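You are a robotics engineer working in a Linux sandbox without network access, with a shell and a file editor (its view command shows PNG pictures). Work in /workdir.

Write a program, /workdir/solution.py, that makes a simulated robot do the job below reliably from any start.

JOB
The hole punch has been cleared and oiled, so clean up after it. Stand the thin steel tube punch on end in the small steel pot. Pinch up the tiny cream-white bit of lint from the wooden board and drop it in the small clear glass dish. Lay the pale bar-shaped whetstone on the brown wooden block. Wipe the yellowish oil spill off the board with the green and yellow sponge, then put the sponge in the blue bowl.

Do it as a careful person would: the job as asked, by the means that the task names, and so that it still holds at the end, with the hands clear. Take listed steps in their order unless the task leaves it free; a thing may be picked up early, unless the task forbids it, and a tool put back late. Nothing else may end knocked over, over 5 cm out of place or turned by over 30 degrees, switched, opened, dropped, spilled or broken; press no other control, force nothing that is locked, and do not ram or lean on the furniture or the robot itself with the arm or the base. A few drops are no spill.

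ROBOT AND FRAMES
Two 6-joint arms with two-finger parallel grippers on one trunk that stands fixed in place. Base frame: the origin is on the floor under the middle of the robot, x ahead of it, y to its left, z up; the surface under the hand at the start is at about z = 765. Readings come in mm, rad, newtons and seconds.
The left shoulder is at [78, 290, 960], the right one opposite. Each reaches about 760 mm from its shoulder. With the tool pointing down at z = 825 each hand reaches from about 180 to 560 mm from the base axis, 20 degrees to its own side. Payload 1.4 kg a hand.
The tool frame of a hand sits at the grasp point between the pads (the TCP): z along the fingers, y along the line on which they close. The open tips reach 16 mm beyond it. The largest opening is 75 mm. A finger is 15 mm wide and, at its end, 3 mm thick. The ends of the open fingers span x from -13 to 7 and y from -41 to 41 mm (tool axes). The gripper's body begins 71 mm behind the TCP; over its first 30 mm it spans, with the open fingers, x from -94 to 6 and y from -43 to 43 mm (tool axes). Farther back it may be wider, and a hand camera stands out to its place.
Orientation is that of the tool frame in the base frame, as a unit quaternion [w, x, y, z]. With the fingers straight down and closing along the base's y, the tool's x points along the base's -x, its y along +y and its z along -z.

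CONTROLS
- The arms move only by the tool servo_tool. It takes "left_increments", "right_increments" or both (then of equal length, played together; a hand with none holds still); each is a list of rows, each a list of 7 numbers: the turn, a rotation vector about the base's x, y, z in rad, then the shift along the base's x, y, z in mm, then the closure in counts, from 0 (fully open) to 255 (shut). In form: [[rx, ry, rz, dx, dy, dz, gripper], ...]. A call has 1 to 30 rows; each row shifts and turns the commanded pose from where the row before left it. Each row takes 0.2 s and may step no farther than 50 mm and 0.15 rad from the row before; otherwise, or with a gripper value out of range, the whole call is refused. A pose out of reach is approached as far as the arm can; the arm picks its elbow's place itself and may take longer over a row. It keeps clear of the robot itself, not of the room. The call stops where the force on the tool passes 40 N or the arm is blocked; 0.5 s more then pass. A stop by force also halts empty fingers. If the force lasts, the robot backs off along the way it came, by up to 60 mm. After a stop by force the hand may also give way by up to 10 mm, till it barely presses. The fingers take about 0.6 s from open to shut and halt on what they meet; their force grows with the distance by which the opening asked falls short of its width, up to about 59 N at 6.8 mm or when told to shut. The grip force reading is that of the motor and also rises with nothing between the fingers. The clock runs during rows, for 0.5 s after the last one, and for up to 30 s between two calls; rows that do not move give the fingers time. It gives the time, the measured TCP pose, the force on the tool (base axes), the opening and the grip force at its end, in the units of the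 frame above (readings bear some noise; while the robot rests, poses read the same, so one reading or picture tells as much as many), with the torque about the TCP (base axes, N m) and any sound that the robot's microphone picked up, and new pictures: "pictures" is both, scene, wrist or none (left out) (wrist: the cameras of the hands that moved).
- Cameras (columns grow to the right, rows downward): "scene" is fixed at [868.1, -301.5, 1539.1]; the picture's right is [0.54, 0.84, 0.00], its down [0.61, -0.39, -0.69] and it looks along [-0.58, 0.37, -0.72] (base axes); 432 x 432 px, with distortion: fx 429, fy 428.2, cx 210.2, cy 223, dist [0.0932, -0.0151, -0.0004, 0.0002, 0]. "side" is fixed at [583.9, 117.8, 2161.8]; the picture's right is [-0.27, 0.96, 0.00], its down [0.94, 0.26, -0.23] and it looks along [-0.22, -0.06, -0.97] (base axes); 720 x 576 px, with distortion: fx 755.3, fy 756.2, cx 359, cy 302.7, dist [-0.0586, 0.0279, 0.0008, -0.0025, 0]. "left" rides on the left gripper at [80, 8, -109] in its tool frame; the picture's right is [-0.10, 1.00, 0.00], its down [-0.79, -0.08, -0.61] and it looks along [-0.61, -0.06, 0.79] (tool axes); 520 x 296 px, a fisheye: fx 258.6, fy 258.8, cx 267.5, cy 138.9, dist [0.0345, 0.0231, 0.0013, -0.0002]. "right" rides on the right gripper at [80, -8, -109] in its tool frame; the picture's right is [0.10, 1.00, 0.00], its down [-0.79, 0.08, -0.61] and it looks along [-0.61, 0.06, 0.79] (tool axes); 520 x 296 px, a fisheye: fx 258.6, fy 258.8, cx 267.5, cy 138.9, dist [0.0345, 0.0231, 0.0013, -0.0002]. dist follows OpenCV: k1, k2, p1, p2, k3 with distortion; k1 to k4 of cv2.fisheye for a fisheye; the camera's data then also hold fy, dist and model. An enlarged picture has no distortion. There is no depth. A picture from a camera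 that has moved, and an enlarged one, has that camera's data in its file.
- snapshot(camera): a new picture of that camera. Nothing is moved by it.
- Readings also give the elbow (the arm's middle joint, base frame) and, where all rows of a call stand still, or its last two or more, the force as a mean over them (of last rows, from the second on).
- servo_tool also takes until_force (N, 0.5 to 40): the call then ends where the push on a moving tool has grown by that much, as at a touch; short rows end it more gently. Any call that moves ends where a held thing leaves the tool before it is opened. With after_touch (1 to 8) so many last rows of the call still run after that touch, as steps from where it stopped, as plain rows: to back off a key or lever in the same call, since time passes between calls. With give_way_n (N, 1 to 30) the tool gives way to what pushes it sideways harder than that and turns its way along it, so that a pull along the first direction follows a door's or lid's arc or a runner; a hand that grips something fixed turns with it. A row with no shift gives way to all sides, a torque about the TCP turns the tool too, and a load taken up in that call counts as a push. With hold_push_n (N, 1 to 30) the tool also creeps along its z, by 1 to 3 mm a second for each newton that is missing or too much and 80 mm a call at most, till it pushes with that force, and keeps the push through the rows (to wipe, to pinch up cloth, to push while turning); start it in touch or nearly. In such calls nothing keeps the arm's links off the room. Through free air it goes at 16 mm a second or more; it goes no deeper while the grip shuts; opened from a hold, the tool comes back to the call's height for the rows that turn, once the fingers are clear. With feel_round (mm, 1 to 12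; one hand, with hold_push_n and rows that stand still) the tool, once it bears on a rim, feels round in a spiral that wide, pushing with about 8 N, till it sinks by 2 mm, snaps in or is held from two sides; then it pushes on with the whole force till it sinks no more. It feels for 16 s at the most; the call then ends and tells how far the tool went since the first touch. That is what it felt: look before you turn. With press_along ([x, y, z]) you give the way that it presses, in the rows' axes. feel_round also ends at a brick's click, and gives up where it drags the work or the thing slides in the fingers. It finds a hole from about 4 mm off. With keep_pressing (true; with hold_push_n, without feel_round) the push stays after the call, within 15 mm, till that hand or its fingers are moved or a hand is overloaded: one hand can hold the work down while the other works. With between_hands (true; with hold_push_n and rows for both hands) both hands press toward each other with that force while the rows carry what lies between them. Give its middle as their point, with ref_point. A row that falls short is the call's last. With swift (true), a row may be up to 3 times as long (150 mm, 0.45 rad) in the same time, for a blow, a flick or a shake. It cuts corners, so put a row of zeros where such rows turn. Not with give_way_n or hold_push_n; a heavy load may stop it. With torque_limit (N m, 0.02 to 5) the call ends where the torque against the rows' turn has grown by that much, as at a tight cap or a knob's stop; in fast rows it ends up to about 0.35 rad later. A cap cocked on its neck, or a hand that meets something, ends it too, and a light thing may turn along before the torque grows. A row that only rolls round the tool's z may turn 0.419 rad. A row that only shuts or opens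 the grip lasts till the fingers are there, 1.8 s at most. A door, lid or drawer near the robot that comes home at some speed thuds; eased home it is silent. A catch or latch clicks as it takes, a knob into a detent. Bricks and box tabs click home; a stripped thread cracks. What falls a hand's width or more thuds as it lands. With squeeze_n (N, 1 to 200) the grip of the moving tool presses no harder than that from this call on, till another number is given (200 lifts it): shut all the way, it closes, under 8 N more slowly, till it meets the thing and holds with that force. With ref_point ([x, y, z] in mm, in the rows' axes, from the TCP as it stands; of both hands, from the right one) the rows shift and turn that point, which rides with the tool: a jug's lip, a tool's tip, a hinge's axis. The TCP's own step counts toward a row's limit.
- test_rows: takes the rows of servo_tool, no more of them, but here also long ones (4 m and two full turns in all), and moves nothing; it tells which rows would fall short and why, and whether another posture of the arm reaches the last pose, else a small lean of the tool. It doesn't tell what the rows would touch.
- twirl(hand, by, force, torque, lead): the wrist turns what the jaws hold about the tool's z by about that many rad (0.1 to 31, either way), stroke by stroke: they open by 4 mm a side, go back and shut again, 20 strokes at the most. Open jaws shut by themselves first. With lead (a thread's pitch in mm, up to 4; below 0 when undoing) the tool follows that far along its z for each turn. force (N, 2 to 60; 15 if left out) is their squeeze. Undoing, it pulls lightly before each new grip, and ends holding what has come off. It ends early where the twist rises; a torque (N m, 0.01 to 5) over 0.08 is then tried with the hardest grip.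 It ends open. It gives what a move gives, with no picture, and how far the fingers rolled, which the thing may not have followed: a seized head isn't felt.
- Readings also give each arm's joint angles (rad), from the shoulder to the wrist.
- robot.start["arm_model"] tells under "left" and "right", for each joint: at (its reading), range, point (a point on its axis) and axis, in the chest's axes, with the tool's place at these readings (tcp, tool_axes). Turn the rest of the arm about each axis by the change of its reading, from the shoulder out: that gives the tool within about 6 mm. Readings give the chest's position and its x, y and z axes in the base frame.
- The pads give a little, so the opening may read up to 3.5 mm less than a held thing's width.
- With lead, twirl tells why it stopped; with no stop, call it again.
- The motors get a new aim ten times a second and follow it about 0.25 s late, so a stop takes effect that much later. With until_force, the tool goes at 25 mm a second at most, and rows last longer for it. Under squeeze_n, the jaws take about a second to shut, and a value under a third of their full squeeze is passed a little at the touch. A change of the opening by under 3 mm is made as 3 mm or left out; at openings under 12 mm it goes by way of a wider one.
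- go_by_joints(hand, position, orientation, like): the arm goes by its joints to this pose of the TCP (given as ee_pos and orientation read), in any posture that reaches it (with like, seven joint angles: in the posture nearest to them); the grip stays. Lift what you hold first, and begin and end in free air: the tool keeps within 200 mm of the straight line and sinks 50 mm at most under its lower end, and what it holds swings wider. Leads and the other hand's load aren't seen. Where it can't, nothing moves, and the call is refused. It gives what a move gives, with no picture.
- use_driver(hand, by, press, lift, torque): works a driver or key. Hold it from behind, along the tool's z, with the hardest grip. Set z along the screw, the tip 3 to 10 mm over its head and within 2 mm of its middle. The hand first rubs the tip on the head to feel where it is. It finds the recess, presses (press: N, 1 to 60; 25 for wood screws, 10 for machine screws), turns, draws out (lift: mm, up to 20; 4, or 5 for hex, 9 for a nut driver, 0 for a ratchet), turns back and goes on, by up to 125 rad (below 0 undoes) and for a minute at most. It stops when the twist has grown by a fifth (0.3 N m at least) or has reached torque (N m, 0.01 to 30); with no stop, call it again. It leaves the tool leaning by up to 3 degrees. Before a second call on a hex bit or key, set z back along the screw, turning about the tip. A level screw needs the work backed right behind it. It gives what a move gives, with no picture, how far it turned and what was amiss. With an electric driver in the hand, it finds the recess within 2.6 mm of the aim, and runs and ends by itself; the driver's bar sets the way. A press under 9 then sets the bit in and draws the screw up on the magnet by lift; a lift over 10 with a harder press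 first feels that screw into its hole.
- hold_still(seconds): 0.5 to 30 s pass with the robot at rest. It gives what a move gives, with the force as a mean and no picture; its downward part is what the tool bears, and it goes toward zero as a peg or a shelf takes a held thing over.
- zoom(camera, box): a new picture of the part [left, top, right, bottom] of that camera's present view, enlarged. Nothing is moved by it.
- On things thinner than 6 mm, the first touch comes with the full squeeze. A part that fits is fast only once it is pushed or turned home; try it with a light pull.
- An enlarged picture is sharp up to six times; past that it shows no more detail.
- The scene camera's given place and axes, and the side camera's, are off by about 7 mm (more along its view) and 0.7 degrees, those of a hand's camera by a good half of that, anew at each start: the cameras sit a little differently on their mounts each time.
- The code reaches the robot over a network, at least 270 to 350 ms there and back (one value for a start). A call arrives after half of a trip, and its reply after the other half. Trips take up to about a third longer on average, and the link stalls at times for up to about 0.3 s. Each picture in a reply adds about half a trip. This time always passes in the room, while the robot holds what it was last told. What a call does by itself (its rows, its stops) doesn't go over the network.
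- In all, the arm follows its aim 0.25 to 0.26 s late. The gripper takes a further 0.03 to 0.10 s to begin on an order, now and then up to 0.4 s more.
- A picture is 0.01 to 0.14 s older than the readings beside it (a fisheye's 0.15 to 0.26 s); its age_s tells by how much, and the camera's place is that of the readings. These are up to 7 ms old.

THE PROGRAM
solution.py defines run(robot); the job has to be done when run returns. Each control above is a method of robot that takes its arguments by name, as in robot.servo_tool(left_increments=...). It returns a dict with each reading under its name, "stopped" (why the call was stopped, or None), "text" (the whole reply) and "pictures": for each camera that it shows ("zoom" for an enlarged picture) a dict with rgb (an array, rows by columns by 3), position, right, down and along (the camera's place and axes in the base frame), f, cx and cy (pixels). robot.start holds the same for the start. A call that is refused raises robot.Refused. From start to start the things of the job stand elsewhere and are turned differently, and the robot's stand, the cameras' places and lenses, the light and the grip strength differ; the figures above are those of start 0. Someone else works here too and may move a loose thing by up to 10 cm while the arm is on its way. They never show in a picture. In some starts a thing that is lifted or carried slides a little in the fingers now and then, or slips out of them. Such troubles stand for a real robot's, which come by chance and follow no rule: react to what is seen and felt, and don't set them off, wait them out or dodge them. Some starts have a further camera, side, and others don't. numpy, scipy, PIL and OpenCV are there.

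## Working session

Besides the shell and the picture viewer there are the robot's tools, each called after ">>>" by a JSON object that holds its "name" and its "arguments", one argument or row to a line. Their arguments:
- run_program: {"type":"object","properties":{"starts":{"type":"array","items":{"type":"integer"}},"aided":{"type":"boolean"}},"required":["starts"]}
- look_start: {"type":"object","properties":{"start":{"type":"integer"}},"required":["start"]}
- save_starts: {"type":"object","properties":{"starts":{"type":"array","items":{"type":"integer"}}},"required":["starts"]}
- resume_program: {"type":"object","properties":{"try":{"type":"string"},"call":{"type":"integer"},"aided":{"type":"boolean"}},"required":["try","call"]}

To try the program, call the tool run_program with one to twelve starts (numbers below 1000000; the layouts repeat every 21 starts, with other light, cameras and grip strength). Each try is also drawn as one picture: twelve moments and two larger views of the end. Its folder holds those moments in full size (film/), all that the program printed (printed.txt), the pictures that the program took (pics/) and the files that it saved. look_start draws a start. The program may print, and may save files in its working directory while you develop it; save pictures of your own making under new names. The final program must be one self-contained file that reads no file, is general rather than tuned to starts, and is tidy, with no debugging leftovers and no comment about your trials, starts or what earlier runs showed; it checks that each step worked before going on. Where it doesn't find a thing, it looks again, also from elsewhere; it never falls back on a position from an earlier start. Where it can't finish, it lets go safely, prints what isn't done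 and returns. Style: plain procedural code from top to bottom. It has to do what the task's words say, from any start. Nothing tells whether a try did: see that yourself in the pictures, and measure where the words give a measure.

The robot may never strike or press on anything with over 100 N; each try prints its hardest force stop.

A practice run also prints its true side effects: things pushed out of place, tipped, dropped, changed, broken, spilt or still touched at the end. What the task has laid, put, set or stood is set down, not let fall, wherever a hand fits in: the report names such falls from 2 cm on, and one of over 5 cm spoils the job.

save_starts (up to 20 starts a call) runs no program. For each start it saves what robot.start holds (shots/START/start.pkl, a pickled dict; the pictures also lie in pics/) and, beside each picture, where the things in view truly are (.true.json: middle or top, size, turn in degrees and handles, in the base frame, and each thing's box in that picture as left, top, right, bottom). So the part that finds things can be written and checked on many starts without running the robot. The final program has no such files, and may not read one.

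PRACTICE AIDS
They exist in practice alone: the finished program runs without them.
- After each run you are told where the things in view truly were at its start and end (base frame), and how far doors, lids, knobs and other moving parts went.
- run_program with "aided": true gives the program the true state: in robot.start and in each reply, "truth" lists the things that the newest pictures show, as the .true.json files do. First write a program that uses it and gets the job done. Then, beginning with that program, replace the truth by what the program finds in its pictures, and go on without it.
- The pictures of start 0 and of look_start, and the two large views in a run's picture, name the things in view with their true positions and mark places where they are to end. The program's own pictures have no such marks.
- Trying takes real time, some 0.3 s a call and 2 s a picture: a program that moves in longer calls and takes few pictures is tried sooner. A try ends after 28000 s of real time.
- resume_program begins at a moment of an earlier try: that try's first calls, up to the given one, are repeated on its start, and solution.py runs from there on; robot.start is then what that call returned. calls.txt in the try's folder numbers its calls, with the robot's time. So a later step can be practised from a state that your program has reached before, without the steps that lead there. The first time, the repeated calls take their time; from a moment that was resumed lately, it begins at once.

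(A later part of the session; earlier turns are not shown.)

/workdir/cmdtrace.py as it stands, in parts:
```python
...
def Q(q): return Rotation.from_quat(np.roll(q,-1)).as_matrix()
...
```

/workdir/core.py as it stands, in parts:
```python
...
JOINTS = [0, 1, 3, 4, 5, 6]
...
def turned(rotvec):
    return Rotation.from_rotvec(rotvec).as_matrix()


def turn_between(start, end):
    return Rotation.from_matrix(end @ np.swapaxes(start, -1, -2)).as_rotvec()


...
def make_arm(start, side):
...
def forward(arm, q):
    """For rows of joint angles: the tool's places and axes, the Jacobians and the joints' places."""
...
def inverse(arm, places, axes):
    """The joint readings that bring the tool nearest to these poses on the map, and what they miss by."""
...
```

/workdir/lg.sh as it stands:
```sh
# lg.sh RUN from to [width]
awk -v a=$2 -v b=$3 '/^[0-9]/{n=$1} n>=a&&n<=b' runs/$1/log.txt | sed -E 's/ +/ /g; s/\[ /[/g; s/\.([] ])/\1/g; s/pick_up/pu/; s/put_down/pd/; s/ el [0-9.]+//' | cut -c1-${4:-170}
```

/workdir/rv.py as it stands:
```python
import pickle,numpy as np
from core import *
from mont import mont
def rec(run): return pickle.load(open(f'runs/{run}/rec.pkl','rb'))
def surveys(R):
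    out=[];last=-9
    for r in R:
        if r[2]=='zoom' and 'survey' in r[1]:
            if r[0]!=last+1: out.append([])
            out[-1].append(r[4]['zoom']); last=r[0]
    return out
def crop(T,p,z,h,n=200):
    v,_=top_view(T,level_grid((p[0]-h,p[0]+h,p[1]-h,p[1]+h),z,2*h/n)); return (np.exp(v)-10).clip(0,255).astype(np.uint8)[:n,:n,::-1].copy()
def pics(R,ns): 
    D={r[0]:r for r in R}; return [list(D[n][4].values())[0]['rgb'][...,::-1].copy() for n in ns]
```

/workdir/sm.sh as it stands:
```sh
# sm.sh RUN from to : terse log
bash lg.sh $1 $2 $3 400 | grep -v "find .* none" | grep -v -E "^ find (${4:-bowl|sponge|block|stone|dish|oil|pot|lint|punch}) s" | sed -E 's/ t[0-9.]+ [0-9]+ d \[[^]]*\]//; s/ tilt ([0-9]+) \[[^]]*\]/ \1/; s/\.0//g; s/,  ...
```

>>> {"name": "run_program", "arguments": {
  "starts": [102,107,93,88,60,51],
  "aided": true
}}

```text
start 102: the program ran to its end; ended at 537 s after 259 calls; force stops 0; side effects: none; picture: runs/023_start102/film.png
truly, at the start (base frame, mm): fine hole punch middle [368.0, -240.0, 768.0], turned 64.0 degrees; tool pot middle [511.0, -217.0, 790.0], turned -17.0 degrees; glass dish middle [500.0, 13.0, 774.0], turned -90.0 degrees; whetstone middle [599.0, 130.0, 788.0], turned 0.0 degrees; burnishing block middle [636.0, -95.0, 776.0], turned -9.0 degrees; sponge middle [326.0, 261.0, 781.0]; water bowl middle [570.0, 236.0, 793.0], turned -178.0 degrees
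truly, at the end (base frame, mm): fine hole punch middle [518.0, -214.0, 808.0], turned -109.0 degrees; tool pot middle [511.0, -217.0, 790.0], turned -17.0 degrees; bit of lint middle [503.0, 12.0, 773.0], turned -78.0 degrees; glass dish middle [500.0, 13.0, 774.0], turned -90.0 degrees; whetstone middle [610.0, -80.0, 809.0], turned -42.0 degrees; burnishing block middle [636.0, -95.0, 776.0], turned -9.0 degrees; sponge middle [572.0, 238.0, 797.0]; water bowl middle [570.0, 237.0, 793.0], turned -178.0 degrees; stitched belt middle [411.0, -467.0, 774.0], its own corners [[395.0, 21.0, 766.0], [348.0, -966.0, 767.0], [463.0, -741.0, 779.0], [420.0, -312.0, 766.0]], 100% lying open; belt blank middle [488.0, -565.0, 734.0], its own corners [[911.0, -564.0, 771.0], [273.0, -566.0, 758.0], [276.0, -485.0, 464.0], [912.0, -582.0, 772.0]], 100% lying open; belt blank middle [474.0, -607.0, 721.0], its own corners [[900.0, -584.0, 773.0], [240.0, -567.0, 418.0], [245.0, -618.0, 715.0], [470.0, -631.0, 779.0]], 100% lying open; belt blank middle [451.0, -648.0, 716.0], its own corners [[719.0, -498.0, 785.0], [224.0, -608.0, 366.0], [632.0, -718.0, 777.0], [700.0, -708.0, 778.0]], 99% lying open; belt blank middle [494.0, -557.0, 728.0], its own corners [[847.0, -530.0, 768.0], [247.0, -535.0, 436.0], [266.0, -583.0, 751.0], [936.0, -554.0, 770.0]], 100% lying open; belt blank middle [498.0, -621.0, 730.0], its own corners [[915.0, -594.0, 772.0], [232.0, -584.0, 436.0], [230.0, -634.0, 670.0], [400.0, -658.0, 782.0]], 100% lying open; belt blank middle [495.0, -591.0, 724.0], its own corners [[948.0, -605.0, 771.0], [260.0, -516.0, 409.0], [253.0, -532.0, 406.0], [587.0, -618.0, 779.0]], 100% lying open; belt blank middle [499.0, -584.0, 731.0], its own corners [[925.0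, -572.0, 770.0], [276.0, -478.0, 482.0], [269.0, -577.0, 671.0], [808.0, -606.0, 767.0]], 100% lying open
truly, parts that move: spark wheel turns from 0 (shut) to 360 (open) degrees: -0 at the start, -0 to -0 on the way, -0 at the end; gas lever slides from 0 (shut) to 3 (open) mm: -0 at the start, -0 to -0 on the way, -0 at the end
Setback with the punch: the punch left the fingers
Setback with the punch: the punch seems to have been moved
Second try at putting the stone down: stopped in row 13 (left hand): the arm was blocked; the commanded pose is now the measured one
Setback with the stone: stopped in row 10 (left hand): the arm was blocked; the commanded pose is now the measured one
While putting back: stopped in row 10 (left hand): the arm was blocked; the commanded pose is now the measured one
Setback with the stone: the stone seems to have been moved
Setback with the stone: stopped in row 17 (left hand): the arm was blocked; the commanded pose is now the measured one
While putting back: stopped in row 10 (left hand): the arm was blocked; the commanded pose is now the measured one
All done.

start 107: the program ran to its end; ended at 287 s after 151 calls; force stops 0; side effects: none; picture: runs/023_start107/film.png
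truly, at the start (base frame, mm): fine hole punch middle [368.0, -290.0, 768.0], turned 64.0 degrees; tool pot middle [592.0, -272.0, 790.0], turned 12.0 degrees; glass dish middle [500.0, -37.0, 774.0], turned -90.0 degrees; whetstone middle [599.0, 80.0, 788.0], turned 0.0 degrees; burnishing block middle [628.0, -141.0, 776.0], turned -16.0 degrees; sponge middle [360.0, 273.0, 781.0]; water bowl middle [544.0, 213.0, 793.0], turned -83.0 degrees; stitched belt middle [415.0, -520.0, 775.0], its own corners [[394.0, -34.0, 766.0], [350.0, -1016.0, 770.0], [466.0, -793.0, 779.0], [429.0, -366.0, 766.0]], 100% lying open; cobbler's hammer middle [501.0, -448.0, 778.0], turned 46.0 degrees; belt blank middle [488.0, -615.0, 734.0], its own corners [[911.0, -614.0, 771.0], [273.0, -616.0, 758.0], [276.0, -535.0, 464.0], [912.0, -632.0, 772.0]], 100% lying open; belt blank middle [494.0, -607.0, 728.0], its own corners [[847.0, -580.0, 768.0], [247.0, -585.0, 436.0], [266.0, -633.0, 751.0], [936.0, -604.0, 770.0]], 100% lying open; belt blank middle [509.0, -572.0, 726.0], its own corners [[627.0, -539.0, 781.0], [461.0, -604.0, 797.0], [289.0, -529.0, 424.0], [961.0, -578.0, 764.0]], 100% lying open; belt blank middle [506.0, -609.0, 737.0], its own corners [[919.0, -587.0, 766.0], [295.0, -559.0, 505.0], [295.0, -577.0, 502.0], [679.0, -624.0, 767.0]], 100% lying open; belt blank middle [500.0, -612.0, 722.0], its own corners [[941.0, -607.0, 768.0], [284.0, -499.0, 433.0], [284.0, -516.0, 427.0], [942.0, -624.0, 762.0]], 100% lying open; belt blank middle [499.0, -634.0, 731.0], its own corners [[925.0, -622.0, 770.0], [276.0, -528.0, 482.0], [269.0, -627.0, 671.0], [808.0, -656.0, 767.0]], 100% lying open; belt blank middle [474.0, -657.0, 721.0], its own corners [[900.0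, -634.0, 773.0], [240.0, -617.0, 418.0], [245.0, -668.0, 715.0], [470.0, -681.0, 779.0]], 100% lying open
truly, at the end (base frame, mm): fine hole punch middle [609.0, -274.0, 807.0], turned 0.0 degrees; tool pot middle [592.0, -272.0, 790.0], turned 12.0 degrees; bit of lint middle [501.0, -37.0, 773.0], turned -84.0 degrees; glass dish middle [500.0, -36.0, 774.0], turned -89.0 degrees; whetstone middle [625.0, -140.0, 809.0], turned -13.0 degrees; burnishing block middle [628.0, -141.0, 776.0], turned -16.0 degrees; sponge middle [545.0, 212.0, 800.0]; water bowl middle [544.0, 213.0, 793.0], turned -83.0 degrees; stitched belt middle [415.0, -520.0, 775.0], its own corners [[394.0, -34.0, 766.0], [350.0, -1016.0, 770.0], [466.0, -793.0, 779.0], [429.0, -366.0, 766.0]], 100% lying open; brown paper middle [420.0, 751.0, 769.0], its own corners [[348.0, 810.0, 774.0], [388.0, 676.0, 780.0], [478.0, 687.0, 785.0], [463.0, 835.0, 774.0]], 100% lying open; belt blank middle [488.0, -615.0, 734.0], its own corners [[911.0, -614.0, 771.0], [273.0, -616.0, 758.0], [276.0, -535.0, 464.0], [912.0, -632.0, 772.0]], 100% lying open; belt blank middle [494.0, -607.0, 728.0], its own corners [[847.0, -580.0, 768.0], [247.0, -585.0, 436.0], [266.0, -633.0, 751.0], [936.0, -604.0, 770.0]], 100% lying open; belt blank middle [474.0, -657.0, 721.0], its own corners [[900.0, -634.0, 773.0], [240.0, -617.0, 418.0], [245.0, -668.0, 715.0], [470.0, -681.0, 779.0]], 100% lying open; belt blank middle [509.0, -572.0, 726.0], its own corners [[627.0, -539.0, 781.0], [461.0, -604.0, 797.0], [289.0, -529.0, 424.0], [961.0, -578.0, 764.0]], 100% lying open; belt blank middle [506.0, -609.0, 737.0], its own corners [[919.0, -587.0, 766.0], [295.0, -559.0, 505.0], [295.0, -577.0, 502.0], [679.0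, -624.0, 767.0]], 100% lying open; belt blank middle [499.0, -634.0, 731.0], its own corners [[925.0, -622.0, 770.0], [276.0, -528.0, 482.0], [269.0, -627.0, 671.0], [808.0, -656.0, 767.0]], 100% lying open
truly, parts that move: spark wheel turns from 0 (shut) to 360 (open) degrees: -0 at the start, -0 to -0 on the way, -0 at the end; gas lever slides from 0 (shut) to 3 (open) mm: -0 at the start, -0 to -0 on the way, -0 at the end
All done.

start 93: the program ran to its end; ended at 344 s after 171 calls; force stops 0; side effects: none; picture: runs/023_start93/film.png
truly, at the start (base frame, mm): fine hole punch middle [368.0, -290.0, 768.0], turned 64.0 degrees; tool pot middle [611.0, -233.0, 793.0], turned -69.0 degrees; glass dish middle [500.0, -37.0, 774.0], turned -90.0 degrees; whetstone middle [599.0, 80.0, 788.0], turned 0.0 degrees; burnishing block middle [613.0, -115.0, 776.0], turned -144.0 degrees; sponge middle [352.0, 279.0, 781.0]; water bowl middle [598.0, 275.0, 793.0], turned -159.0 degrees; cobbler's hammer middle [501.0, -448.0, 778.0], turned 46.0 degrees; looped strap middle [604.0, -332.0, 774.0], its own corners [[254.0, -258.0, 761.0], [485.0, -631.0, 791.0], [766.0, -377.0, 765.0], [755.0, -215.0, 766.0]], 96% lying open
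truly, at the end (base frame, mm): fine hole punch middle [632.0, -239.0, 808.0], turned -39.0 degrees; tool pot middle [611.0, -233.0, 793.0], turned -69.0 degrees; glass dish middle [500.0, -37.0, 774.0], turned -90.0 degrees; whetstone middle [615.0, -110.0, 809.0], turned 27.0 degrees; burnishing block middle [613.0, -115.0, 776.0], turned -144.0 degrees; sponge middle [600.0, 275.0, 799.0]; water bowl middle [598.0, 275.0, 793.0], turned -159.0 degrees; stitched belt middle [415.0, -520.0, 775.0], its own corners [[394.0, -34.0, 766.0], [350.0, -1016.0, 770.0], [466.0, -793.0, 779.0], [429.0, -366.0, 766.0]], 100% lying open; brown paper middle [420.0, 751.0, 769.0], its own corners [[348.0, 810.0, 774.0], [388.0, 676.0, 780.0], [478.0, 687.0, 785.0], [463.0, 835.0, 774.0]], 100% lying open; belt blank middle [488.0, -615.0, 734.0], its own corners [[911.0, -614.0, 771.0], [273.0, -616.0, 758.0], [276.0, -535.0, 464.0], [912.0, -632.0, 772.0]], 100% lying open; belt blank middle [494.0, -607.0, 728.0], its own corners [[847.0, -580.0, 768.0], [247.0, -585.0, 436.0], [266.0, -633.0, 751.0], [936.0, -604.0, 770.0]], 100% lying open; belt blank middle [474.0, -657.0, 721.0], its own corners [[900.0, -634.0, 773.0], [240.0, -617.0, 418.0], [245.0, -668.0, 715.0], [470.0, -681.0, 779.0]], 100% lying open; belt blank middle [451.0, -698.0, 716.0], its own corners [[718.0, -548.0, 785.0], [224.0, -658.0, 366.0], [632.0, -768.0, 777.0], [700.0, -758.0, 778.0]], 99% lying open; belt blank middle [509.0, -572.0, 726.0], its own corners [[627.0, -539.0, 781.0], [461.0, -604.0, 797.0], [289.0, -529.0, 424.0], [961.0, -578.0, 764.0]], 100% lying open; belt blank middle [506.0, -609.0, 737.0], its own corners [[919.0, -587.0, 766.0], [295.0, -559.0, 505.0], [295.0, -577.0, 502.0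], [679.0, -624.0, 767.0]], 100% lying open; belt blank middle [499.0, -634.0, 731.0], its own corners [[925.0, -622.0, 770.0], [276.0, -528.0, 482.0], [269.0, -627.0, 671.0], [808.0, -656.0, 767.0]], 100% lying open
truly, parts that move: spark wheel turns from 0 (shut) to 360 (open) degrees: -0 at the start, -0 to -0 on the way, -0 at the end; gas lever slides from 0 (shut) to 3 (open) mm: -0 at the start, -0 to -0 on the way, -0 at the end
Second try at putting the stone down: stopped in row 7 (right hand): the arm was blocked; the commanded pose is now the measured one
Setback with the stone: stopped in row 9 (right hand): the arm was blocked; the commanded pose is now the measured one
All done.

start 88: the program ran to its end; ended at 281 s after 150 calls; force stops 0; side effects: none; picture: runs/023_start88/film.png
truly, at the start (base frame, mm): fine hole punch middle [368.0, -240.0, 768.0], turned 64.0 degrees; tool pot middle [636.0, -212.0, 790.0], turned -137.0 degrees; glass dish middle [500.0, 13.0, 774.0], turned -90.0 degrees; whetstone middle [599.0, 130.0, 788.0], turned 0.0 degrees; burnishing block middle [666.0, -61.0, 776.0], turned -104.0 degrees; sponge middle [403.0, 272.0, 781.0]; water bowl middle [601.0, 286.0, 793.0], turned -26.0 degrees; cobbler's hammer middle [501.0, -398.0, 778.0], turned 46.0 degrees
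truly, at the end (base frame, mm): fine hole punch middle [649.0, -207.0, 806.0], turned -5.0 degrees; tool pot middle [634.0, -211.0, 790.0], turned -135.0 degrees; bit of lint middle [502.0, 13.0, 773.0], turned -79.0 degrees; glass dish middle [500.0, 13.0, 774.0], turned -90.0 degrees; whetstone middle [658.0, -57.0, 809.0], turned -33.0 degrees; burnishing block middle [666.0, -61.0, 776.0], turned -104.0 degrees; sponge middle [602.0, 286.0, 800.0]; water bowl middle [601.0, 286.0, 793.0], turned -26.0 degrees; stitched belt middle [415.0, -470.0, 775.0], its own corners [[394.0, 16.0, 766.0], [350.0, -966.0, 770.0], [466.0, -743.0, 779.0], [429.0, -316.0, 766.0]], 100% lying open; belt blank middle [488.0, -565.0, 734.0], its own corners [[911.0, -564.0, 771.0], [273.0, -566.0, 758.0], [276.0, -485.0, 464.0], [912.0, -582.0, 772.0]], 100% lying open; belt blank middle [474.0, -607.0, 721.0], its own corners [[900.0, -584.0, 773.0], [240.0, -567.0, 418.0], [245.0, -618.0, 715.0], [470.0, -631.0, 779.0]], 100% lying open; belt blank middle [494.0, -557.0, 728.0], its own corners [[847.0, -530.0, 768.0], [247.0, -535.0, 436.0], [266.0, -583.0, 751.0], [936.0, -554.0, 770.0]], 100% lying open; belt blank middle [451.0, -648.0, 716.0], its own corners [[719.0, -498.0, 785.0], [224.0, -608.0, 366.0], [632.0, -718.0, 777.0], [700.0, -708.0, 778.0]], 99% lying open; belt blank middle [498.0, -621.0, 730.0], its own corners [[915.0, -594.0, 772.0], [232.0, -584.0, 436.0], [230.0, -634.0, 670.0], [400.0, -658.0, 782.0]], 100% lying open; belt blank middle [499.0, -584.0, 731.0], its own corners [[925.0, -572.0, 770.0], [276.0, -478.0, 482.0], [269.0, -577.0, 671.0], [808.0, -606.0, 767.0]], 100% lying open; belt blank middle [495.0, -591.0, 724.0], its own corners [[948.0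, -605.0, 771.0], [260.0, -516.0, 409.0], [253.0, -532.0, 406.0], [587.0, -618.0, 779.0]], 100% lying open
truly, parts that move: spark wheel turns from 0 (shut) to 360 (open) degrees: -0 at the start, -0 to -0 on the way, -0 at the end; gas lever slides from 0 (shut) to 3 (open) mm: -0 at the start, -0 to -0 on the way, -0 at the end
All done.

start 60: the program ran to its end; ended at 255 s after 122 calls; force stops 0; side effects: none; picture: runs/023_start60/film.png
truly, at the start (base frame, mm): fine hole punch middle [368.0, -240.0, 768.0], turned 64.0 degrees; tool pot middle [511.0, -217.0, 790.0], turned -17.0 degrees; glass dish middle [500.0, 13.0, 774.0], turned -90.0 degrees; whetstone middle [599.0, 130.0, 788.0], turned 0.0 degrees; burnishing block middle [636.0, -95.0, 776.0], turned -9.0 degrees; sponge middle [326.0, 261.0, 781.0]; water bowl middle [570.0, 236.0, 793.0], turned -178.0 degrees; stitched belt middle [415.0, -470.0, 775.0], its own corners [[394.0, 16.0, 766.0], [350.0, -966.0, 770.0], [466.0, -743.0, 779.0], [429.0, -316.0, 766.0]], 100% lying open; cobbler's hammer middle [501.0, -398.0, 778.0], turned 46.0 degrees; belt blank middle [488.0, -565.0, 734.0], its own corners [[911.0, -564.0, 771.0], [273.0, -566.0, 758.0], [276.0, -485.0, 464.0], [912.0, -582.0, 772.0]], 100% lying open; belt blank middle [494.0, -557.0, 728.0], its own corners [[847.0, -530.0, 768.0], [247.0, -535.0, 436.0], [266.0, -583.0, 751.0], [936.0, -554.0, 770.0]], 100% lying open; belt blank middle [506.0, -559.0, 737.0], its own corners [[919.0, -537.0, 766.0], [295.0, -509.0, 505.0], [295.0, -527.0, 502.0], [679.0, -574.0, 767.0]], 100% lying open; belt blank middle [509.0, -522.0, 726.0], its own corners [[627.0, -489.0, 781.0], [461.0,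 -554.0, 797.0], [289.0, -479.0, 424.0], [961.0, -528.0, 764.0]], 100% lying open; belt blank middle [474.0, -607.0, 721.0], its own corners [[900.0, -584.0, 773.0], [240.0, -567.0, 418.0], [245.0, -618.0, 715.0], [470.0, -631.0, 779.0]], 100% lying open; belt blank middle [499.0, -584.0, 731.0], its own corners [[925.0, -572.0, 770.0], [276.0, -478.0, 482.0], [269.0, -577.0, 671.0], [808.0, -606.0, 767.0]], 100% lying open; belt blank middle [500.0, -562.0, 722.0], its own corners [[941.0, -557.0, 768.0], [284.0, -449.0, 433.0], [284.0, -466.0, 427.0], [942.0, -574.0, 762.0]], 100% lying open
truly, at the end (base frame, mm): fine hole punch middle [528.0, -214.0, 807.0], turned 7.0 degrees; tool pot middle [511.0, -217.0, 790.0], turned -17.0 degrees; glass dish middle [500.0, 13.0, 774.0], turned -90.0 degrees; whetstone middle [628.0, -89.0, 809.0], turned -35.0 degrees; burnishing block middle [636.0, -95.0, 776.0], turned -9.0 degrees; sponge middle [571.0, 236.0, 798.0]; water bowl middle [570.0, 237.0, 793.0], turned -177.0 degrees; stitched belt middle [415.0, -470.0, 775.0], its own corners [[394.0, 16.0, 766.0], [350.0, -966.0, 770.0], [466.0, -743.0, 779.0], [429.0, -316.0, 766.0]], 100% lying open; belt blank middle [451.0, -648.0, 716.0], its own corners [[719.0, -498.0, 785.0], [224.0, -608.0, 366.0], [632.0, -718.0, 777.0], [700.0, -708.0, 778.0]], 99% lying open; belt blank middle [488.0, -565.0, 734.0], its own corners [[911.0, -564.0, 771.0], [273.0, -566.0, 758.0], [276.0, -485.0, 464.0], [912.0, -582.0, 772.0]], 100% lying open; belt blank middle [474.0, -607.0, 721.0], its own corners [[900.0, -584.0, 773.0], [240.0, -567.0, 418.0], [245.0, -618.0, 715.0], [470.0, -631.0, 779.0]], 100% lying open; belt blank middle [494.0, -557.0, 728.0], its own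 corners [[847.0, -530.0, 768.0], [247.0, -535.0, 436.0], [266.0, -583.0, 751.0], [936.0, -554.0, 770.0]], 100% lying open; belt blank middle [498.0, -621.0, 730.0], its own corners [[915.0, -594.0, 772.0], [232.0, -584.0, 436.0], [230.0, -634.0, 670.0], [400.0, -658.0, 782.0]], 100% lying open; belt blank middle [495.0, -591.0, 724.0], its own corners [[948.0, -605.0, 771.0], [260.0, -516.0, 409.0], [253.0, -532.0, 406.0], [587.0, -618.0, 779.0]], 100% lying open; belt blank middle [499.0, -584.0, 731.0], its own corners [[925.0, -572.0, 770.0], [276.0, -478.0, 482.0], [269.0, -577.0, 671.0], [808.0, -606.0, 767.0]], 100% lying open; belt blank middle [487.0, -622.0, 720.0], its own corners [[920.0, -625.0, 769.0], [266.0, -502.0, 442.0], [345.0, -663.0, 772.0], [801.0, -657.0, 767.0]], 100% lying open
truly, parts that move: spark wheel turns from 0 (shut) to 360 (open) degrees: -0 at the start, -0 to -0 on the way, -0 at the end; gas lever slides from 0 (shut) to 3 (open) mm: -0 at the start, -0 to -0 on the way, -0 at the end
Setback with the lint: the lint left the fingers
All done.

start 51: the program ran to its end; ended at 275 s after 129 calls; force stops 0; side effects: none; picture: runs/023_start51/film.png
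truly, at the start (base frame, mm): fine hole punch middle [368.0, -290.0, 768.0], turned 64.0 degrees; tool pot middle [611.0, -233.0, 793.0], turned -69.0 degrees; glass dish middle [500.0, -37.0, 774.0], turned -90.0 degrees; whetstone middle [599.0, 80.0, 788.0], turned 0.0 degrees; burnishing block middle [613.0, -115.0, 776.0], turned -144.0 degrees; sponge middle [352.0, 279.0, 781.0]; water bowl middle [598.0, 275.0, 793.0], turned -159.0 degrees; cobbler's hammer middle [501.0, -448.0, 778.0], turned 46.0 degrees; looped strap middle [604.0, -332.0, 774.0], its own corners [[254.0, -258.0, 761.0], [485.0, -631.0, 791.0], [766.0, -377.0, 765.0], [755.0, -215.0, 766.0]], 96% lying open; steel rule middle [584.0, 398.0, 762.0], turned 14.0 degrees
truly, at the end (base frame, mm): fine hole punch middle [630.0, -236.0, 808.0], turned -9.0 degrees; tool pot middle [611.0, -233.0, 793.0], turned -69.0 degrees; glass dish middle [500.0, -37.0, 774.0], turned -90.0 degrees; whetstone middle [610.0, -103.0, 809.0], turned 29.0 degrees; burnishing block middle [613.0, -115.0, 776.0], turned -144.0 degrees; sponge middle [600.0, 275.0, 798.0]; water bowl middle [598.0, 275.0, 793.0], turned -159.0 degrees; stitched belt middle [415.0, -520.0, 775.0], its own corners [[394.0, -34.0, 766.0], [350.0, -1016.0, 770.0], [466.0, -793.0, 779.0], [429.0, -366.0, 766.0]], 100% lying open; belt blank middle [488.0, -615.0, 734.0], its own corners [[911.0, -614.0, 771.0], [273.0, -616.0, 758.0], [276.0, -535.0, 464.0], [912.0, -632.0, 772.0]], 100% lying open; belt blank middle [494.0, -607.0, 728.0], its own corners [[847.0, -580.0, 768.0], [247.0, -585.0, 436.0], [266.0, -633.0, 751.0], [936.0, -604.0, 770.0]], 100% lying open; belt blank middle [474.0, -657.0, 721.0], its own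 corners [[900.0, -634.0, 773.0], [240.0, -617.0, 418.0], [245.0, -668.0, 715.0], [470.0, -681.0, 779.0]], 100% lying open; belt blank middle [451.0, -698.0, 716.0], its own corners [[718.0, -548.0, 785.0], [224.0, -658.0, 366.0], [632.0, -768.0, 777.0], [700.0, -758.0, 778.0]], 99% lying open; brown paper middle [420.0, 751.0, 769.0], its own corners [[348.0, 810.0, 774.0], [388.0, 676.0, 780.0], [478.0, 687.0, 785.0], [463.0, 835.0, 774.0]], 100% lying open; belt blank middle [499.0, -634.0, 731.0], its own corners [[925.0, -622.0, 770.0], [276.0, -528.0, 482.0], [269.0, -627.0, 671.0], [808.0, -656.0, 767.0]], 100% lying open; belt blank middle [495.0, -641.0, 724.0], its own corners [[948.0, -655.0, 771.0], [260.0, -566.0, 409.0], [253.0, -582.0, 406.0], [587.0, -668.0, 779.0]], 100% lying open; belt blank middle [506.0, -609.0, 737.0], its own corners [[919.0, -587.0, 766.0], [295.0, -559.0, 505.0], [295.0, -577.0, 502.0], [679.0, -624.0, 767.0]], 100% lying open
truly, parts that move: spark wheel turns from 0 (shut) to 360 (open) degrees: -0 at the start, -0 to -0 on the way, -0 at the end; gas lever slides from 0 (shut) to 3 (open) mm: -0 at the start, -0 to -0 on the way, -0 at the end
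All done.
```

```bash
cd /workdir; export OMP_NUM_THREADS=1; for r in 023_start102 023_start93; do n=$(grep -m1 blocked runs/$r/log.txt | cut -d' ' -f1); echo $r $n; python cmdtrace.py $r $((n-9)) $((n+14)); bash sm.sh $r $((n-9)) $((n+4)) | grep -v register; done; for r in 023_start88 023_start60 023_start51; do echo $r; python cmdtrace.py $r 60 120 | awk '{for(i=1;i<=NF;i++) if($i ~ /\]$/){ if($(i+1)>35) print; break}}' | head -8; done
```

```text
023_start102 133
125 lower l [ -4   1 -12] 12 1 [ 0.    0.02  0.01 -0.   -0.   -0.01] 0 el 1.79 [1 1 1] 
126 lower l [ -2   0 -10] 10 1 [ 0.    0.02 -0.01  0.01  0.   -0.  ] 0 el 1.81 [-2  1  2] 
127 lower l [-2  0 -9] 8 1 [ 0.    0.02 -0.   -0.   -0.   -0.  ] 0 el 1.81 [-2  0  2] 
128 grip l [-1 -2 -9] 9 1 [-0.    0.02 -0.01  0.   -0.02 -0.  ] 0 el 1.81 [-2  1  2] 
129 lift l [19 -6 37] 41 7 [-0.   -0.02 -0.02 -0.09  0.01 -0.01] 0 el 1.78 [ 2 -1 -4] 
130 travel l [ 18 -14  42] 47 8 [ 0.   -0.01 -0.04 -0.08 -0.01 -0.01] 0 el 1.35 [-7  3 -4] 
133 lower l [ 28 -21  75] 82 13 [ 0.   -0.04 -0.06 -0.14 -0.   -0.01] 0 el 0.92 [ 1  0 -1] STOP
134 lift l [ 22 -16  89] 93 13 [ 0.   -0.09 -0.   -0.14  0.   -0.  ] 0 el 0.84 [ 1  0 -4] STOP
135 lift l [ 9 -8 59] 60 10 [ 0.   -0.13  0.14 -0.18 -0.    0.  ] 0 el 0.56 [ 1  0 -3] STOP
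136 grip l [-12   8 -24] 28 6 [0.   0.01 0.01 0.08 0.   0.  ] 0 el 0.55 [ 4 -3 -1] 
137 let_go l [-15  10 -43] 47 8 [0.   0.02 0.03 0.09 0.   0.  ] 0 el 0.88 [-1  2  0] 
138 travel l [-14  11 -43] 46 8 [-0.06  0.17  0.01 -0.03  0.   -0.05] 0 el 2.04 [-1 -1 -2] 
125 pu/lower l p [591 115 848] [9 59 -8] F [1 1 1] w 50.1 | to [598 132 827] err [3 -0 3] 0.4
126 pu/lower l p [588 116 827] [8 59 -8] F [-2 1 2] w 50.1 | to [598 132 811] err [-1 -0 -2] 0.2
127 pu/lower l p [588 116 814] [9 58 -7] F [-2 0 2] w 50.1 | to [598 132 797] err [-1 2 -1] 0.5
128 pu/grip l p [588 118 814] [8 59 -6] F [-2 1 2] w 32.7 
 TRUE 128 stone [599 127 788] yaw 0 0
129 pu/lift l p [594 113 860] [11 61 -10] F [2 -1 -4] w 32.7 
 TRUE 129 stone [605 120 831] yaw 0 2 | to [597 134 831] err [8 -5 12] 2.7
130 pd/travel l p [608 -26 878] [-33 60 0] F [-7 3 -4] w 32.4 
 TRUE 130 stone [617 -22 843] yaw -35 2 | to [623 -12 854] err [-2 3 5] 2.1
 is_where_mapped block True
133 pd/lower l p [610 -92 846] [-29 55 -6] F [1 -0 -1] w 32.4 ['STOP 13 (left hand): the arm was blocked']
 TRUE 133 stone [619 -85 810] yaw -37 1 | to [635 -86 846] err [-14 7 -24] 5.2
134 pd/travel/lift l p [609 -91 858] [-29 53 -6] F [1 -0 -4] w 32.4 ['STOP 10 (left hand): the arm was blocked']
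 TRUE 134 stone [615 -84 821] yaw -37 2 | to [622 -79 852] err [-2 1 -19] 2
135 recover/travel/lift l p [618 -96 912] [-29 54 -6] F [1 -0 -3] w 32.4 ['STOP 10 (left hand): the arm was blocked']
 TRUE 135 stone [622 -89 873] yaw -37 2 | to [619 -78 876] err [11 -7 11] 1.4
136 recover/let_go/grip l p [630 -105 936] [-28 60 -8] F [4 -3 -1] w 49.5 
 TRUE 136 stone [621 -91 809] yaw -39 0
137 recover/let_go l p [603 -85 1000] [-27 62 -8] F [-1 2 -0] w 49.5 | to [614 -72 955] err [4 -3 20] 2.6
 recover done
023_start93 87
78 lower r [-3 -1 -9] 9 1 [ 0.    0.02 -0.01  0.01  0.01  0.  ] 0 el 0.99 [-2 -1  1] 
79 lower r [-2  0 -5] 4 1 [ 0.    0.01 -0.01  0.01  0.    0.  ] 0 el 1.01 [2 1 1] 
80 grip r [-2 -1 -5] 5 1 [ 0.    0.01 -0.01  0.01  0.02 -0.  ] 0 el 1.01 [-3 -4 -1] 
81 lift r [14  8 46] 48 8 [ 0.   -0.04 -0.02 -0.07  0.04  0.  ] 0 el 0.97 [-3 -3 -4] 
82 travel r [16  9 42] 45 8 [ 0.   -0.03 -0.01 -0.09  0.01 -0.01] 0 el 1.61 [-3 -1 -3] 
85 lower r [17  7 39] 43 8 [ 0.   -0.03 -0.01 -0.09 -0.01 -0.01] 0 el 1.71 [ 0  1 -5] 
87 lower r [24  9 50] 56 10 [-0.   -0.04 -0.01 -0.13 -0.01  0.  ] 0 el 1.73 [ 4  3 -3] STOP
88 lift r [26  9 65] 70 12 [-0.   -0.06 -0.01 -0.14 -0.01 -0.  ] 0 el 1.69 [ 1  1 -4] STOP
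89 travel r [-8 -2 16] 17 6 [-0.01 -0.09  0.13 -0.05 -0.03  0.09] 0 el 0.82 [11 10 -6] 
90 travel r [-2  1 14] 14 6 [-0.01 -0.06  0.07 -0.03 -0.06  0.07] 0 el 0.96 [ 6  8 -6] 
91 lower r [-2  1 13] 13 6 [-0.01 -0.05  0.06 -0.02 -0.05  0.07] 0 el 1.0 [-3 -3 -4] 
92 lower r [-3  2  2] 4 5 [-0.01 -0.04  0.06 -0.03 -0.04  0.07] 0 el 1.0 [-2 -3 -4] 
93 lower r [-3  1 -1] 3 5 [-0.01 -0.03  0.04 -0.01 -0.04  0.08] 0 el 1.01 [ 4  3 -4] 
94 set_do r [-19  -9 -44] 48 7 [-0.01  0.03  0.04  0.05 -0.07  0.07] 0 el 0.99 [-10  -9   3] 
95 grip r [-19  -9 -45] 49 7 [-0.01  0.03  0.04  0.05 -0.07  0.07] 0 el 0.99 [-4 -4  1] 
96 let_go r [-18  -5 -30] 35 7 [-0.01  0.01  0.04  0.06 -0.08  0.08] 0 el 1.21 [-6 -7 -2] 
97 lift r [-20  -7 -34] 40 7 [-0.01  0.    0.05  0.06 -0.07  0.08] 0 el 1.16 [3 3 0] 
98 travel r [-18  -9 -36] 40 7 [-0.08  0.13  0.01 -0.02 -0.02 -0.06] 0 el 2.05 [ 0  6 -4] 
78 pu/lower r p [593 95 842] [-10 59 14] F [-2 -1 1] w 49.9 | to [608 76 811] err [2 2 5] 0.7
79 pu/lower r p [590 92 818] [-9 58 12] F [2 1 1] w 49.9 | to [608 76 797] err [-2 -2 -4] 0.6
80 pu/grip r p [590 94 818] [-9 58 13] F [-3 -4 -1] w 32.8 
 TRUE 80 stone [599 78 788] yaw 0 0
81 pu/lift r p [594 98 869] [-13 60 17] F [-3 -3 -4] w 32.6 
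 TRUE 81 stone [604 83 833] yaw -1 2 | to [606 76 828] err [6 5 13] 2.5
82 pd/travel r p [602 -31 883] [26 62 0] F [-3 -1 -3] w 32.6 
 TRUE 82 stone [610 -38 846] yaw 25 2 | to [616 -41 851] err [2 -2 4] 3
 is_where_mapped block True
85 pd/lower r p [609 -106 868] [26 60 2] F [0 1 -5] w 32.6 
 TRUE 85 stone [616 -110 832] yaw 25 1 | to [621 -116 843] err [2 -0 -2] 0.8
87 pd/lower r p [601 -108 844] [25 58 3] F [4 3 -3] w 32.6 ['STOP 7 (right hand): the arm was blocked']
 TRUE 87 stone [607 -113 810] yaw 26 0 | to [621 -116 829] err [-8 -3 -11] 2.8
88 pd/travel/lift r p [600 -107 870] [24 57 3] F [1 1 -4] w 32.6 ['STOP 9 (right hand): the arm was blocked']
 TRUE 88 stone [605 -112 835] yaw 26 1 | to [614 -119 848] err [-1 2 -4] 1.2
89 recover/travel r p [617 108 909] [-14 67 18] F [11 10 -6] w 32.6 
 TRUE 89 stone [626 95 869] yaw 1 12 | to [606 76 833] err [31 16 47] 9
90 recover/travel r p [589 96 842] [-9 58 12] F [6 8 -6] w 32.6 
 TRUE 90 stone [596 82 805] yaw 0 3 | to [606 76 823] err [-0 2 -8] 0.6
91 recover/lower r p [590 93 841] [-10 58 14] F [-3 -3 -4] w 32.6 
 TRUE 91 stone [598 80 806] yaw 0 3 | to [606 76 813] err [2 -1 2] 0.3
023_start88
88 lift l [20 -7 39] 44 7 [ 0.   -0.03 -0.03 -0.07  0.01  0.  ] 0 el 1.75 [-2  1 -3] 
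89 travel l [ 19 -11  45] 49 8 [ 0.   -0.03 -0.03 -0.08 -0.   -0.  ] 0 el 1.29 [-6  3 -4] 
92 lower l [ 18 -11  51] 55 8 [-0.   -0.01 -0.07 -0.05 -0.    0.  ] 0 el 0.78 [ 6 -4 -5] 
94 lower l [ 19 -12  54] 58 8 [-0.   -0.02 -0.07 -0.06 -0.    0.  ] 0 el 0.76 [-6  4 -4] 
023_start60
72 lift l [18 -5 37] 41 7 [-0.   -0.02 -0.02 -0.08  0.01 -0.  ] 0 el 1.77 [ 2  0 -4] 
73 travel l [ 16 -10  44] 47 8 [-0.   -0.03 -0.02 -0.08 -0.01 -0.01] 0 el 1.26 [ 1  1 -3] 
76 lower l [ 16 -13  54] 57 9 [ 0.   -0.03 -0.04 -0.08 -0.    0.  ] 0 el 0.76 [ 4 -1 -5] 
78 lower l [ 15 -12  50] 53 8 [ 0.   -0.02 -0.04 -0.07  0.    0.  ] 0 el 0.77 [-14  10  -4] 
023_start51
77 lift r [16  5 46] 48 8 [-0.   -0.04 -0.01 -0.09  0.04 -0.  ] 0 el 0.91 [-4 -3 -5] 
78 travel r [18  7 43] 46 8 [-0.   -0.03 -0.01 -0.1  -0.   -0.  ] 0 el 1.62 [-1  0 -5] 
81 lower r [19  4 39] 43 8 [-0.01 -0.02 -0.01 -0.1  -0.01 -0.  ] 0 el 1.73 [ 2  1 -1] 
83 lower r [19  5 39] 43 8 [-0.01 -0.02 -0.01 -0.1  -0.02  0.  ] 0 el 1.75 [-6  0 -3] 
```

```bash
cd /workdir; cat > mkprobe.py <<'E'
import sys
from cmdtrace import *
run,call,body=sys.argv[1],int(sys.argv[2]),open(sys.argv[3]).read()
R=rec(run); S=R[0][3]
C={h:[np.array(S[h+'_ee_pos']),Q(S[h+'_orientation'])] for h in ('left','right')}
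for r in R:
    if r[2]=='servo_tool' and r[0]<=call:
        h='left' if 'left_increments' in r[5] else 'right'
        for row in np.array(r[5][h+'_increments']): C[h]=[C[h][0]+row[3:6],turned(row[:3])@C[h][1]]
nxt=[r for r in R if r[2]=='servo_tool' and r[0]>call][0]
src=open('core.py').read()+f'''
np.set_printoptions(suppress=True,linewidth=200,precision=3)
_S={ {k:S[k] for k in ("arm_model","chest position")}!r}
H={h!r}; C=[np.array({C[h][0].tolist()}),np.array({C[h][1].tolist()})]
NEXT=np.array({nxt[5][h+"_increments"]})[:,:6]
Z=[0]*6
def run(robot):
    arm=make_arm(_S,H); arm.limits[2,0]=0.24
    T=[0]
    def go(rows,lab,**k):
        for row in np.array(rows,float): C[:]=[C[0]+row[3:6],turned(row[:3])@C[1]]
        d=robot.servo_tool(**{{H+'_increments':[[float(v) for v in x]+[255] for x in rows]}},**k)
        p=np.array(d[H+'_ee_pos']); O=Rotation.from_quat(np.roll(d[H+'_orientation'],-1)).as_matrix(); q=np.array(d[H+'_joint angles'])[JOINTS]
        fp,fo,_,_=forward(arm,q[None]); qc,_=inverse(arm,(C[0]-p+fp[0])[None],(C[1]@O.T@fo[0])[None])
        print(lab,len(rows),round(d['t']-T[0],1),'p',p.round(),'lead',(C[0]-p).round(),round(np.linalg.norm(C[0]-p),1),round(np.degrees(np.linalg.norm(turn_between(O,C[1]))),1),(qc[0]-q)[1:4],np.round(d[H+'_contact_force']),(d['stopped'] or '')[:60]); T[0]=d['t']
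        return d['stopped']
'''+''.join('    '+l+'\n' for l in body.split('\n'))
open('solution.py','w').write(src)
E
cat > b1.txt <<'E'
go([Z]*3,'still')
print(NEXT)
for i,r in enumerate(NEXT):
    if go([r,Z,Z],f'row{i}'): return
for i in range(6):
    if go([[0,0,0,0,0,-3],Z,Z],f'down{i}'): return
E
python mkprobe.py 023_start93 85 b1.txt
```

```text
(no output)
```

>>> {"name": "resume_program", "arguments": {
  "try": "023_start93",
  "call": 85
}}

```text
start 93: the program ran to its end; ended at 181 s after 3 calls; force stops 0; side effects: whetstone is still touched; sponge was laid on the spill, not wiped over it; picture: runs/024_start93/film.png
truly, at the start (base frame, mm): fine hole punch middle [368.0, -290.0, 768.0], turned 64.0 degrees; tool pot middle [611.0, -233.0, 793.0], turned -69.0 degrees; glass dish middle [500.0, -37.0, 774.0], turned -90.0 degrees; whetstone middle [599.0, 80.0, 788.0], turned 0.0 degrees; burnishing block middle [613.0, -115.0, 776.0], turned -144.0 degrees; sponge middle [352.0, 279.0, 781.0]; water bowl middle [598.0, 275.0, 793.0], turned -159.0 degrees; cobbler's hammer middle [501.0, -448.0, 778.0], turned 46.0 degrees; looped strap middle [604.0, -332.0, 774.0], its own corners [[254.0, -258.0, 761.0], [485.0, -631.0, 791.0], [766.0, -377.0, 765.0], [755.0, -215.0, 766.0]], 96% lying open
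truly, at the end (base frame, mm): fine hole punch middle [632.0, -239.0, 808.0], turned -39.0 degrees; tool pot middle [611.0, -233.0, 793.0], turned -69.0 degrees; bit of lint middle [504.0, -39.0, 773.0], turned -83.0 degrees; glass dish middle [500.0, -37.0, 774.0], turned -90.0 degrees; whetstone middle [603.0, -114.0, 813.0], turned 25.0 degrees; burnishing block middle [613.0, -115.0, 776.0], turned -144.0 degrees; sponge middle [352.0, 279.0, 781.0]; water bowl middle [598.0, 275.0, 793.0], turned -159.0 degrees; oily skewer middle [720.0, -100.0, 766.0], turned -90.0 degrees; short skewer middle [750.0, 0.0, 766.0], turned -90.0 degrees; looped strap middle [605.0, -332.0, 774.0], its own corners [[254.0, -257.0, 761.0], [485.0, -631.0, 791.0], [766.0, -377.0, 765.0], [755.0, -215.0, 766.0]], 96% lying open; cobbler's hammer middle [501.0, -448.0, 778.0], turned 46.0 degrees; leather strap middle [900.0, -58.0, 769.0], its own corners [[833.0, 301.0, 793.0], [943.0, -486.0, 761.0], [962.0, -154.0, 767.0], [948.0, -88.0, 769.0]], 100% lying open; leather scrap middle [740.0, 160.0, 766.0], turned -90.0 degrees; leather strap middle [929.0, -102.0, 763.0], its own corners [[953.0, 348.0, 764.0], [859.0, -536.0, 761.0], [931.0, -424.0, 763.0], [971.0, 346.0, 763.0]], 100% lying open; leather strap middle [931.0, -132.0, 775.0], its own corners [[905.0, 541.0, 765.0], [894.0, -682.0, 780.0], [987.0, -148.0, 768.0], [984.0, -57.0, 774.0]], 100% lying open
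still 3 177.2 p [ 609. -106.  868.] lead [17.  6. 39.] 43.1 7.6 [-0.03  -0.011 -0.09 ] [ 1.  0. -4.] 
[[  0.012  -0.025   0.001   2.655   1.099   7.201]
 [  0.012  -0.025   0.001   2.655   1.099   7.201]
 [  0.012  -0.025   0.001   2.655   1.099   7.201]
 [  0.      0.      0.      0.      0.      0.   ]
 [  0.      0.      0.      0.      0.      0.   ]
 [ -0.012   0.039   0.     -4.449  -1.273 -17.047]
 [ -0.012   0.039   0.     -4.449  -1.273 -17.047]]
row0 3 1.4 p [ 610. -105.  869.] lead [19.  7. 45.] 49.7 8.7 [-0.036 -0.01  -0.105] [ 2.  1. -5.] 
row1 3 2.0 p [ 598. -109.  848.] lead [34. 11. 74.] 82.0 14.5 [-0.055 -0.02  -0.179] [ 0.  1. -2.] stopped in row 3 (right hand): the arm was blocked; the comm
```

```bash
cd /workdir; grep -E "^8[4-8] " runs/023_start93/calls.txt; cat > b1.txt <<'E'
go([Z]*3,'still')
n=NEXT.sum(0)
for i in range(3):
    if go([n/2,Z,Z],f'net{i}'): return
if go([-n/2]*3+[Z,Z],'back'): return
if go(list(NEXT)+[Z]*10,'whole+10'): return
E
python mkprobe.py 023_start93 85 b1.txt
```

```text
84 172.2 s zoom
85 175.7 s servo_tool
86 176.1 s snapshot
87 179.1 s servo_tool
88 182.3 s servo_tool
```

>>> {"name": "resume_program", "arguments": {
  "try": "023_start93",
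  "call": 85
}}

```text
start 93: the program ran to its end; ended at 188 s after 6 calls; force stops 0; side effects: whetstone is still touched; sponge was laid on the spill, not wiped over it; picture: runs/025_start93/film.png
truly, at the start (base frame, mm): fine hole punch middle [368.0, -290.0, 768.0], turned 64.0 degrees; tool pot middle [611.0, -233.0, 793.0], turned -69.0 degrees; glass dish middle [500.0, -37.0, 774.0], turned -90.0 degrees; whetstone middle [599.0, 80.0, 788.0], turned 0.0 degrees; burnishing block middle [613.0, -115.0, 776.0], turned -144.0 degrees; sponge middle [352.0, 279.0, 781.0]; water bowl middle [598.0, 275.0, 793.0], turned -159.0 degrees; cobbler's hammer middle [501.0, -448.0, 778.0], turned 46.0 degrees; looped strap middle [604.0, -332.0, 774.0], its own corners [[254.0, -258.0, 761.0], [485.0, -631.0, 791.0], [766.0, -377.0, 765.0], [755.0, -215.0, 766.0]], 96% lying open
truly, at the end (base frame, mm): fine hole punch middle [632.0, -239.0, 808.0], turned -39.0 degrees; tool pot middle [611.0, -233.0, 793.0], turned -69.0 degrees; bit of lint middle [504.0, -39.0, 773.0], turned -83.0 degrees; glass dish middle [500.0, -37.0, 774.0], turned -90.0 degrees; whetstone middle [615.0, -110.0, 819.0], turned 25.0 degrees; burnishing block middle [613.0, -115.0, 776.0], turned -144.0 degrees; sponge middle [352.0, 279.0, 781.0]; water bowl middle [598.0, 275.0, 793.0], turned -159.0 degrees; oily skewer middle [720.0, -100.0, 766.0], turned -90.0 degrees; short skewer middle [750.0, 0.0, 766.0], turned -90.0 degrees; looped strap middle [605.0, -332.0, 774.0], its own corners [[254.0, -257.0, 761.0], [485.0, -631.0, 791.0], [766.0, -377.0, 765.0], [755.0, -215.0, 766.0]], 96% lying open; leather strap middle [900.0, -58.0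, 769.0], its own corners [[833.0, 301.0, 793.0], [943.0, -486.0, 761.0], [962.0, -154.0, 767.0], [948.0, -88.0, 769.0]], 100% lying open; leather scrap middle [740.0, 160.0, 766.0], turned -90.0 degrees; cobbler's hammer middle [501.0, -448.0, 778.0], turned 46.0 degrees; leather strap middle [929.0, -102.0, 763.0], its own corners [[953.0, 348.0, 764.0], [859.0, -536.0, 761.0], [931.0, -424.0, 763.0], [971.0, 346.0, 763.0]], 100% lying open; leather strap middle [931.0, -132.0, 775.0], its own corners [[905.0, 541.0, 765.0], [894.0, -682.0, 780.0], [987.0, -148.0, 768.0], [984.0, -57.0, 774.0]], 100% lying open
still 3 177.2 p [ 609. -106.  868.] lead [17.  6. 39.] 43.1 7.6 [-0.03  -0.011 -0.09 ] [ 1.  0. -4.] 
net0 3 1.4 p [ 606. -106.  862.] lead [19.  7. 39.] 43.8 8.0 [-0.023 -0.014 -0.102] [-0.  0. -4.] 
net1 3 1.5 p [ 606. -106.  855.] lead [19.  7. 39.] 44.1 8.2 [-0.026 -0.009 -0.107] [ 0.  1. -4.] 
net2 3 1.4 p [ 605. -106.  850.] lead [19.  7. 39.] 43.7 8.1 [-0.024 -0.009 -0.109] [-1. -0. -2.] 
back 5 1.9 p [ 604. -107.  850.] lead [22.  7. 57.] 61.9 9.0 [-0.057 -0.029 -0.07 ] [ 1. -0. -8.] 
whole+10 17 4.3 p [ 609. -106.  855.] lead [16.  7. 39.] 43.3 7.6 [-0.033 -0.006 -0.093] [ 0.  0. -4.]
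```

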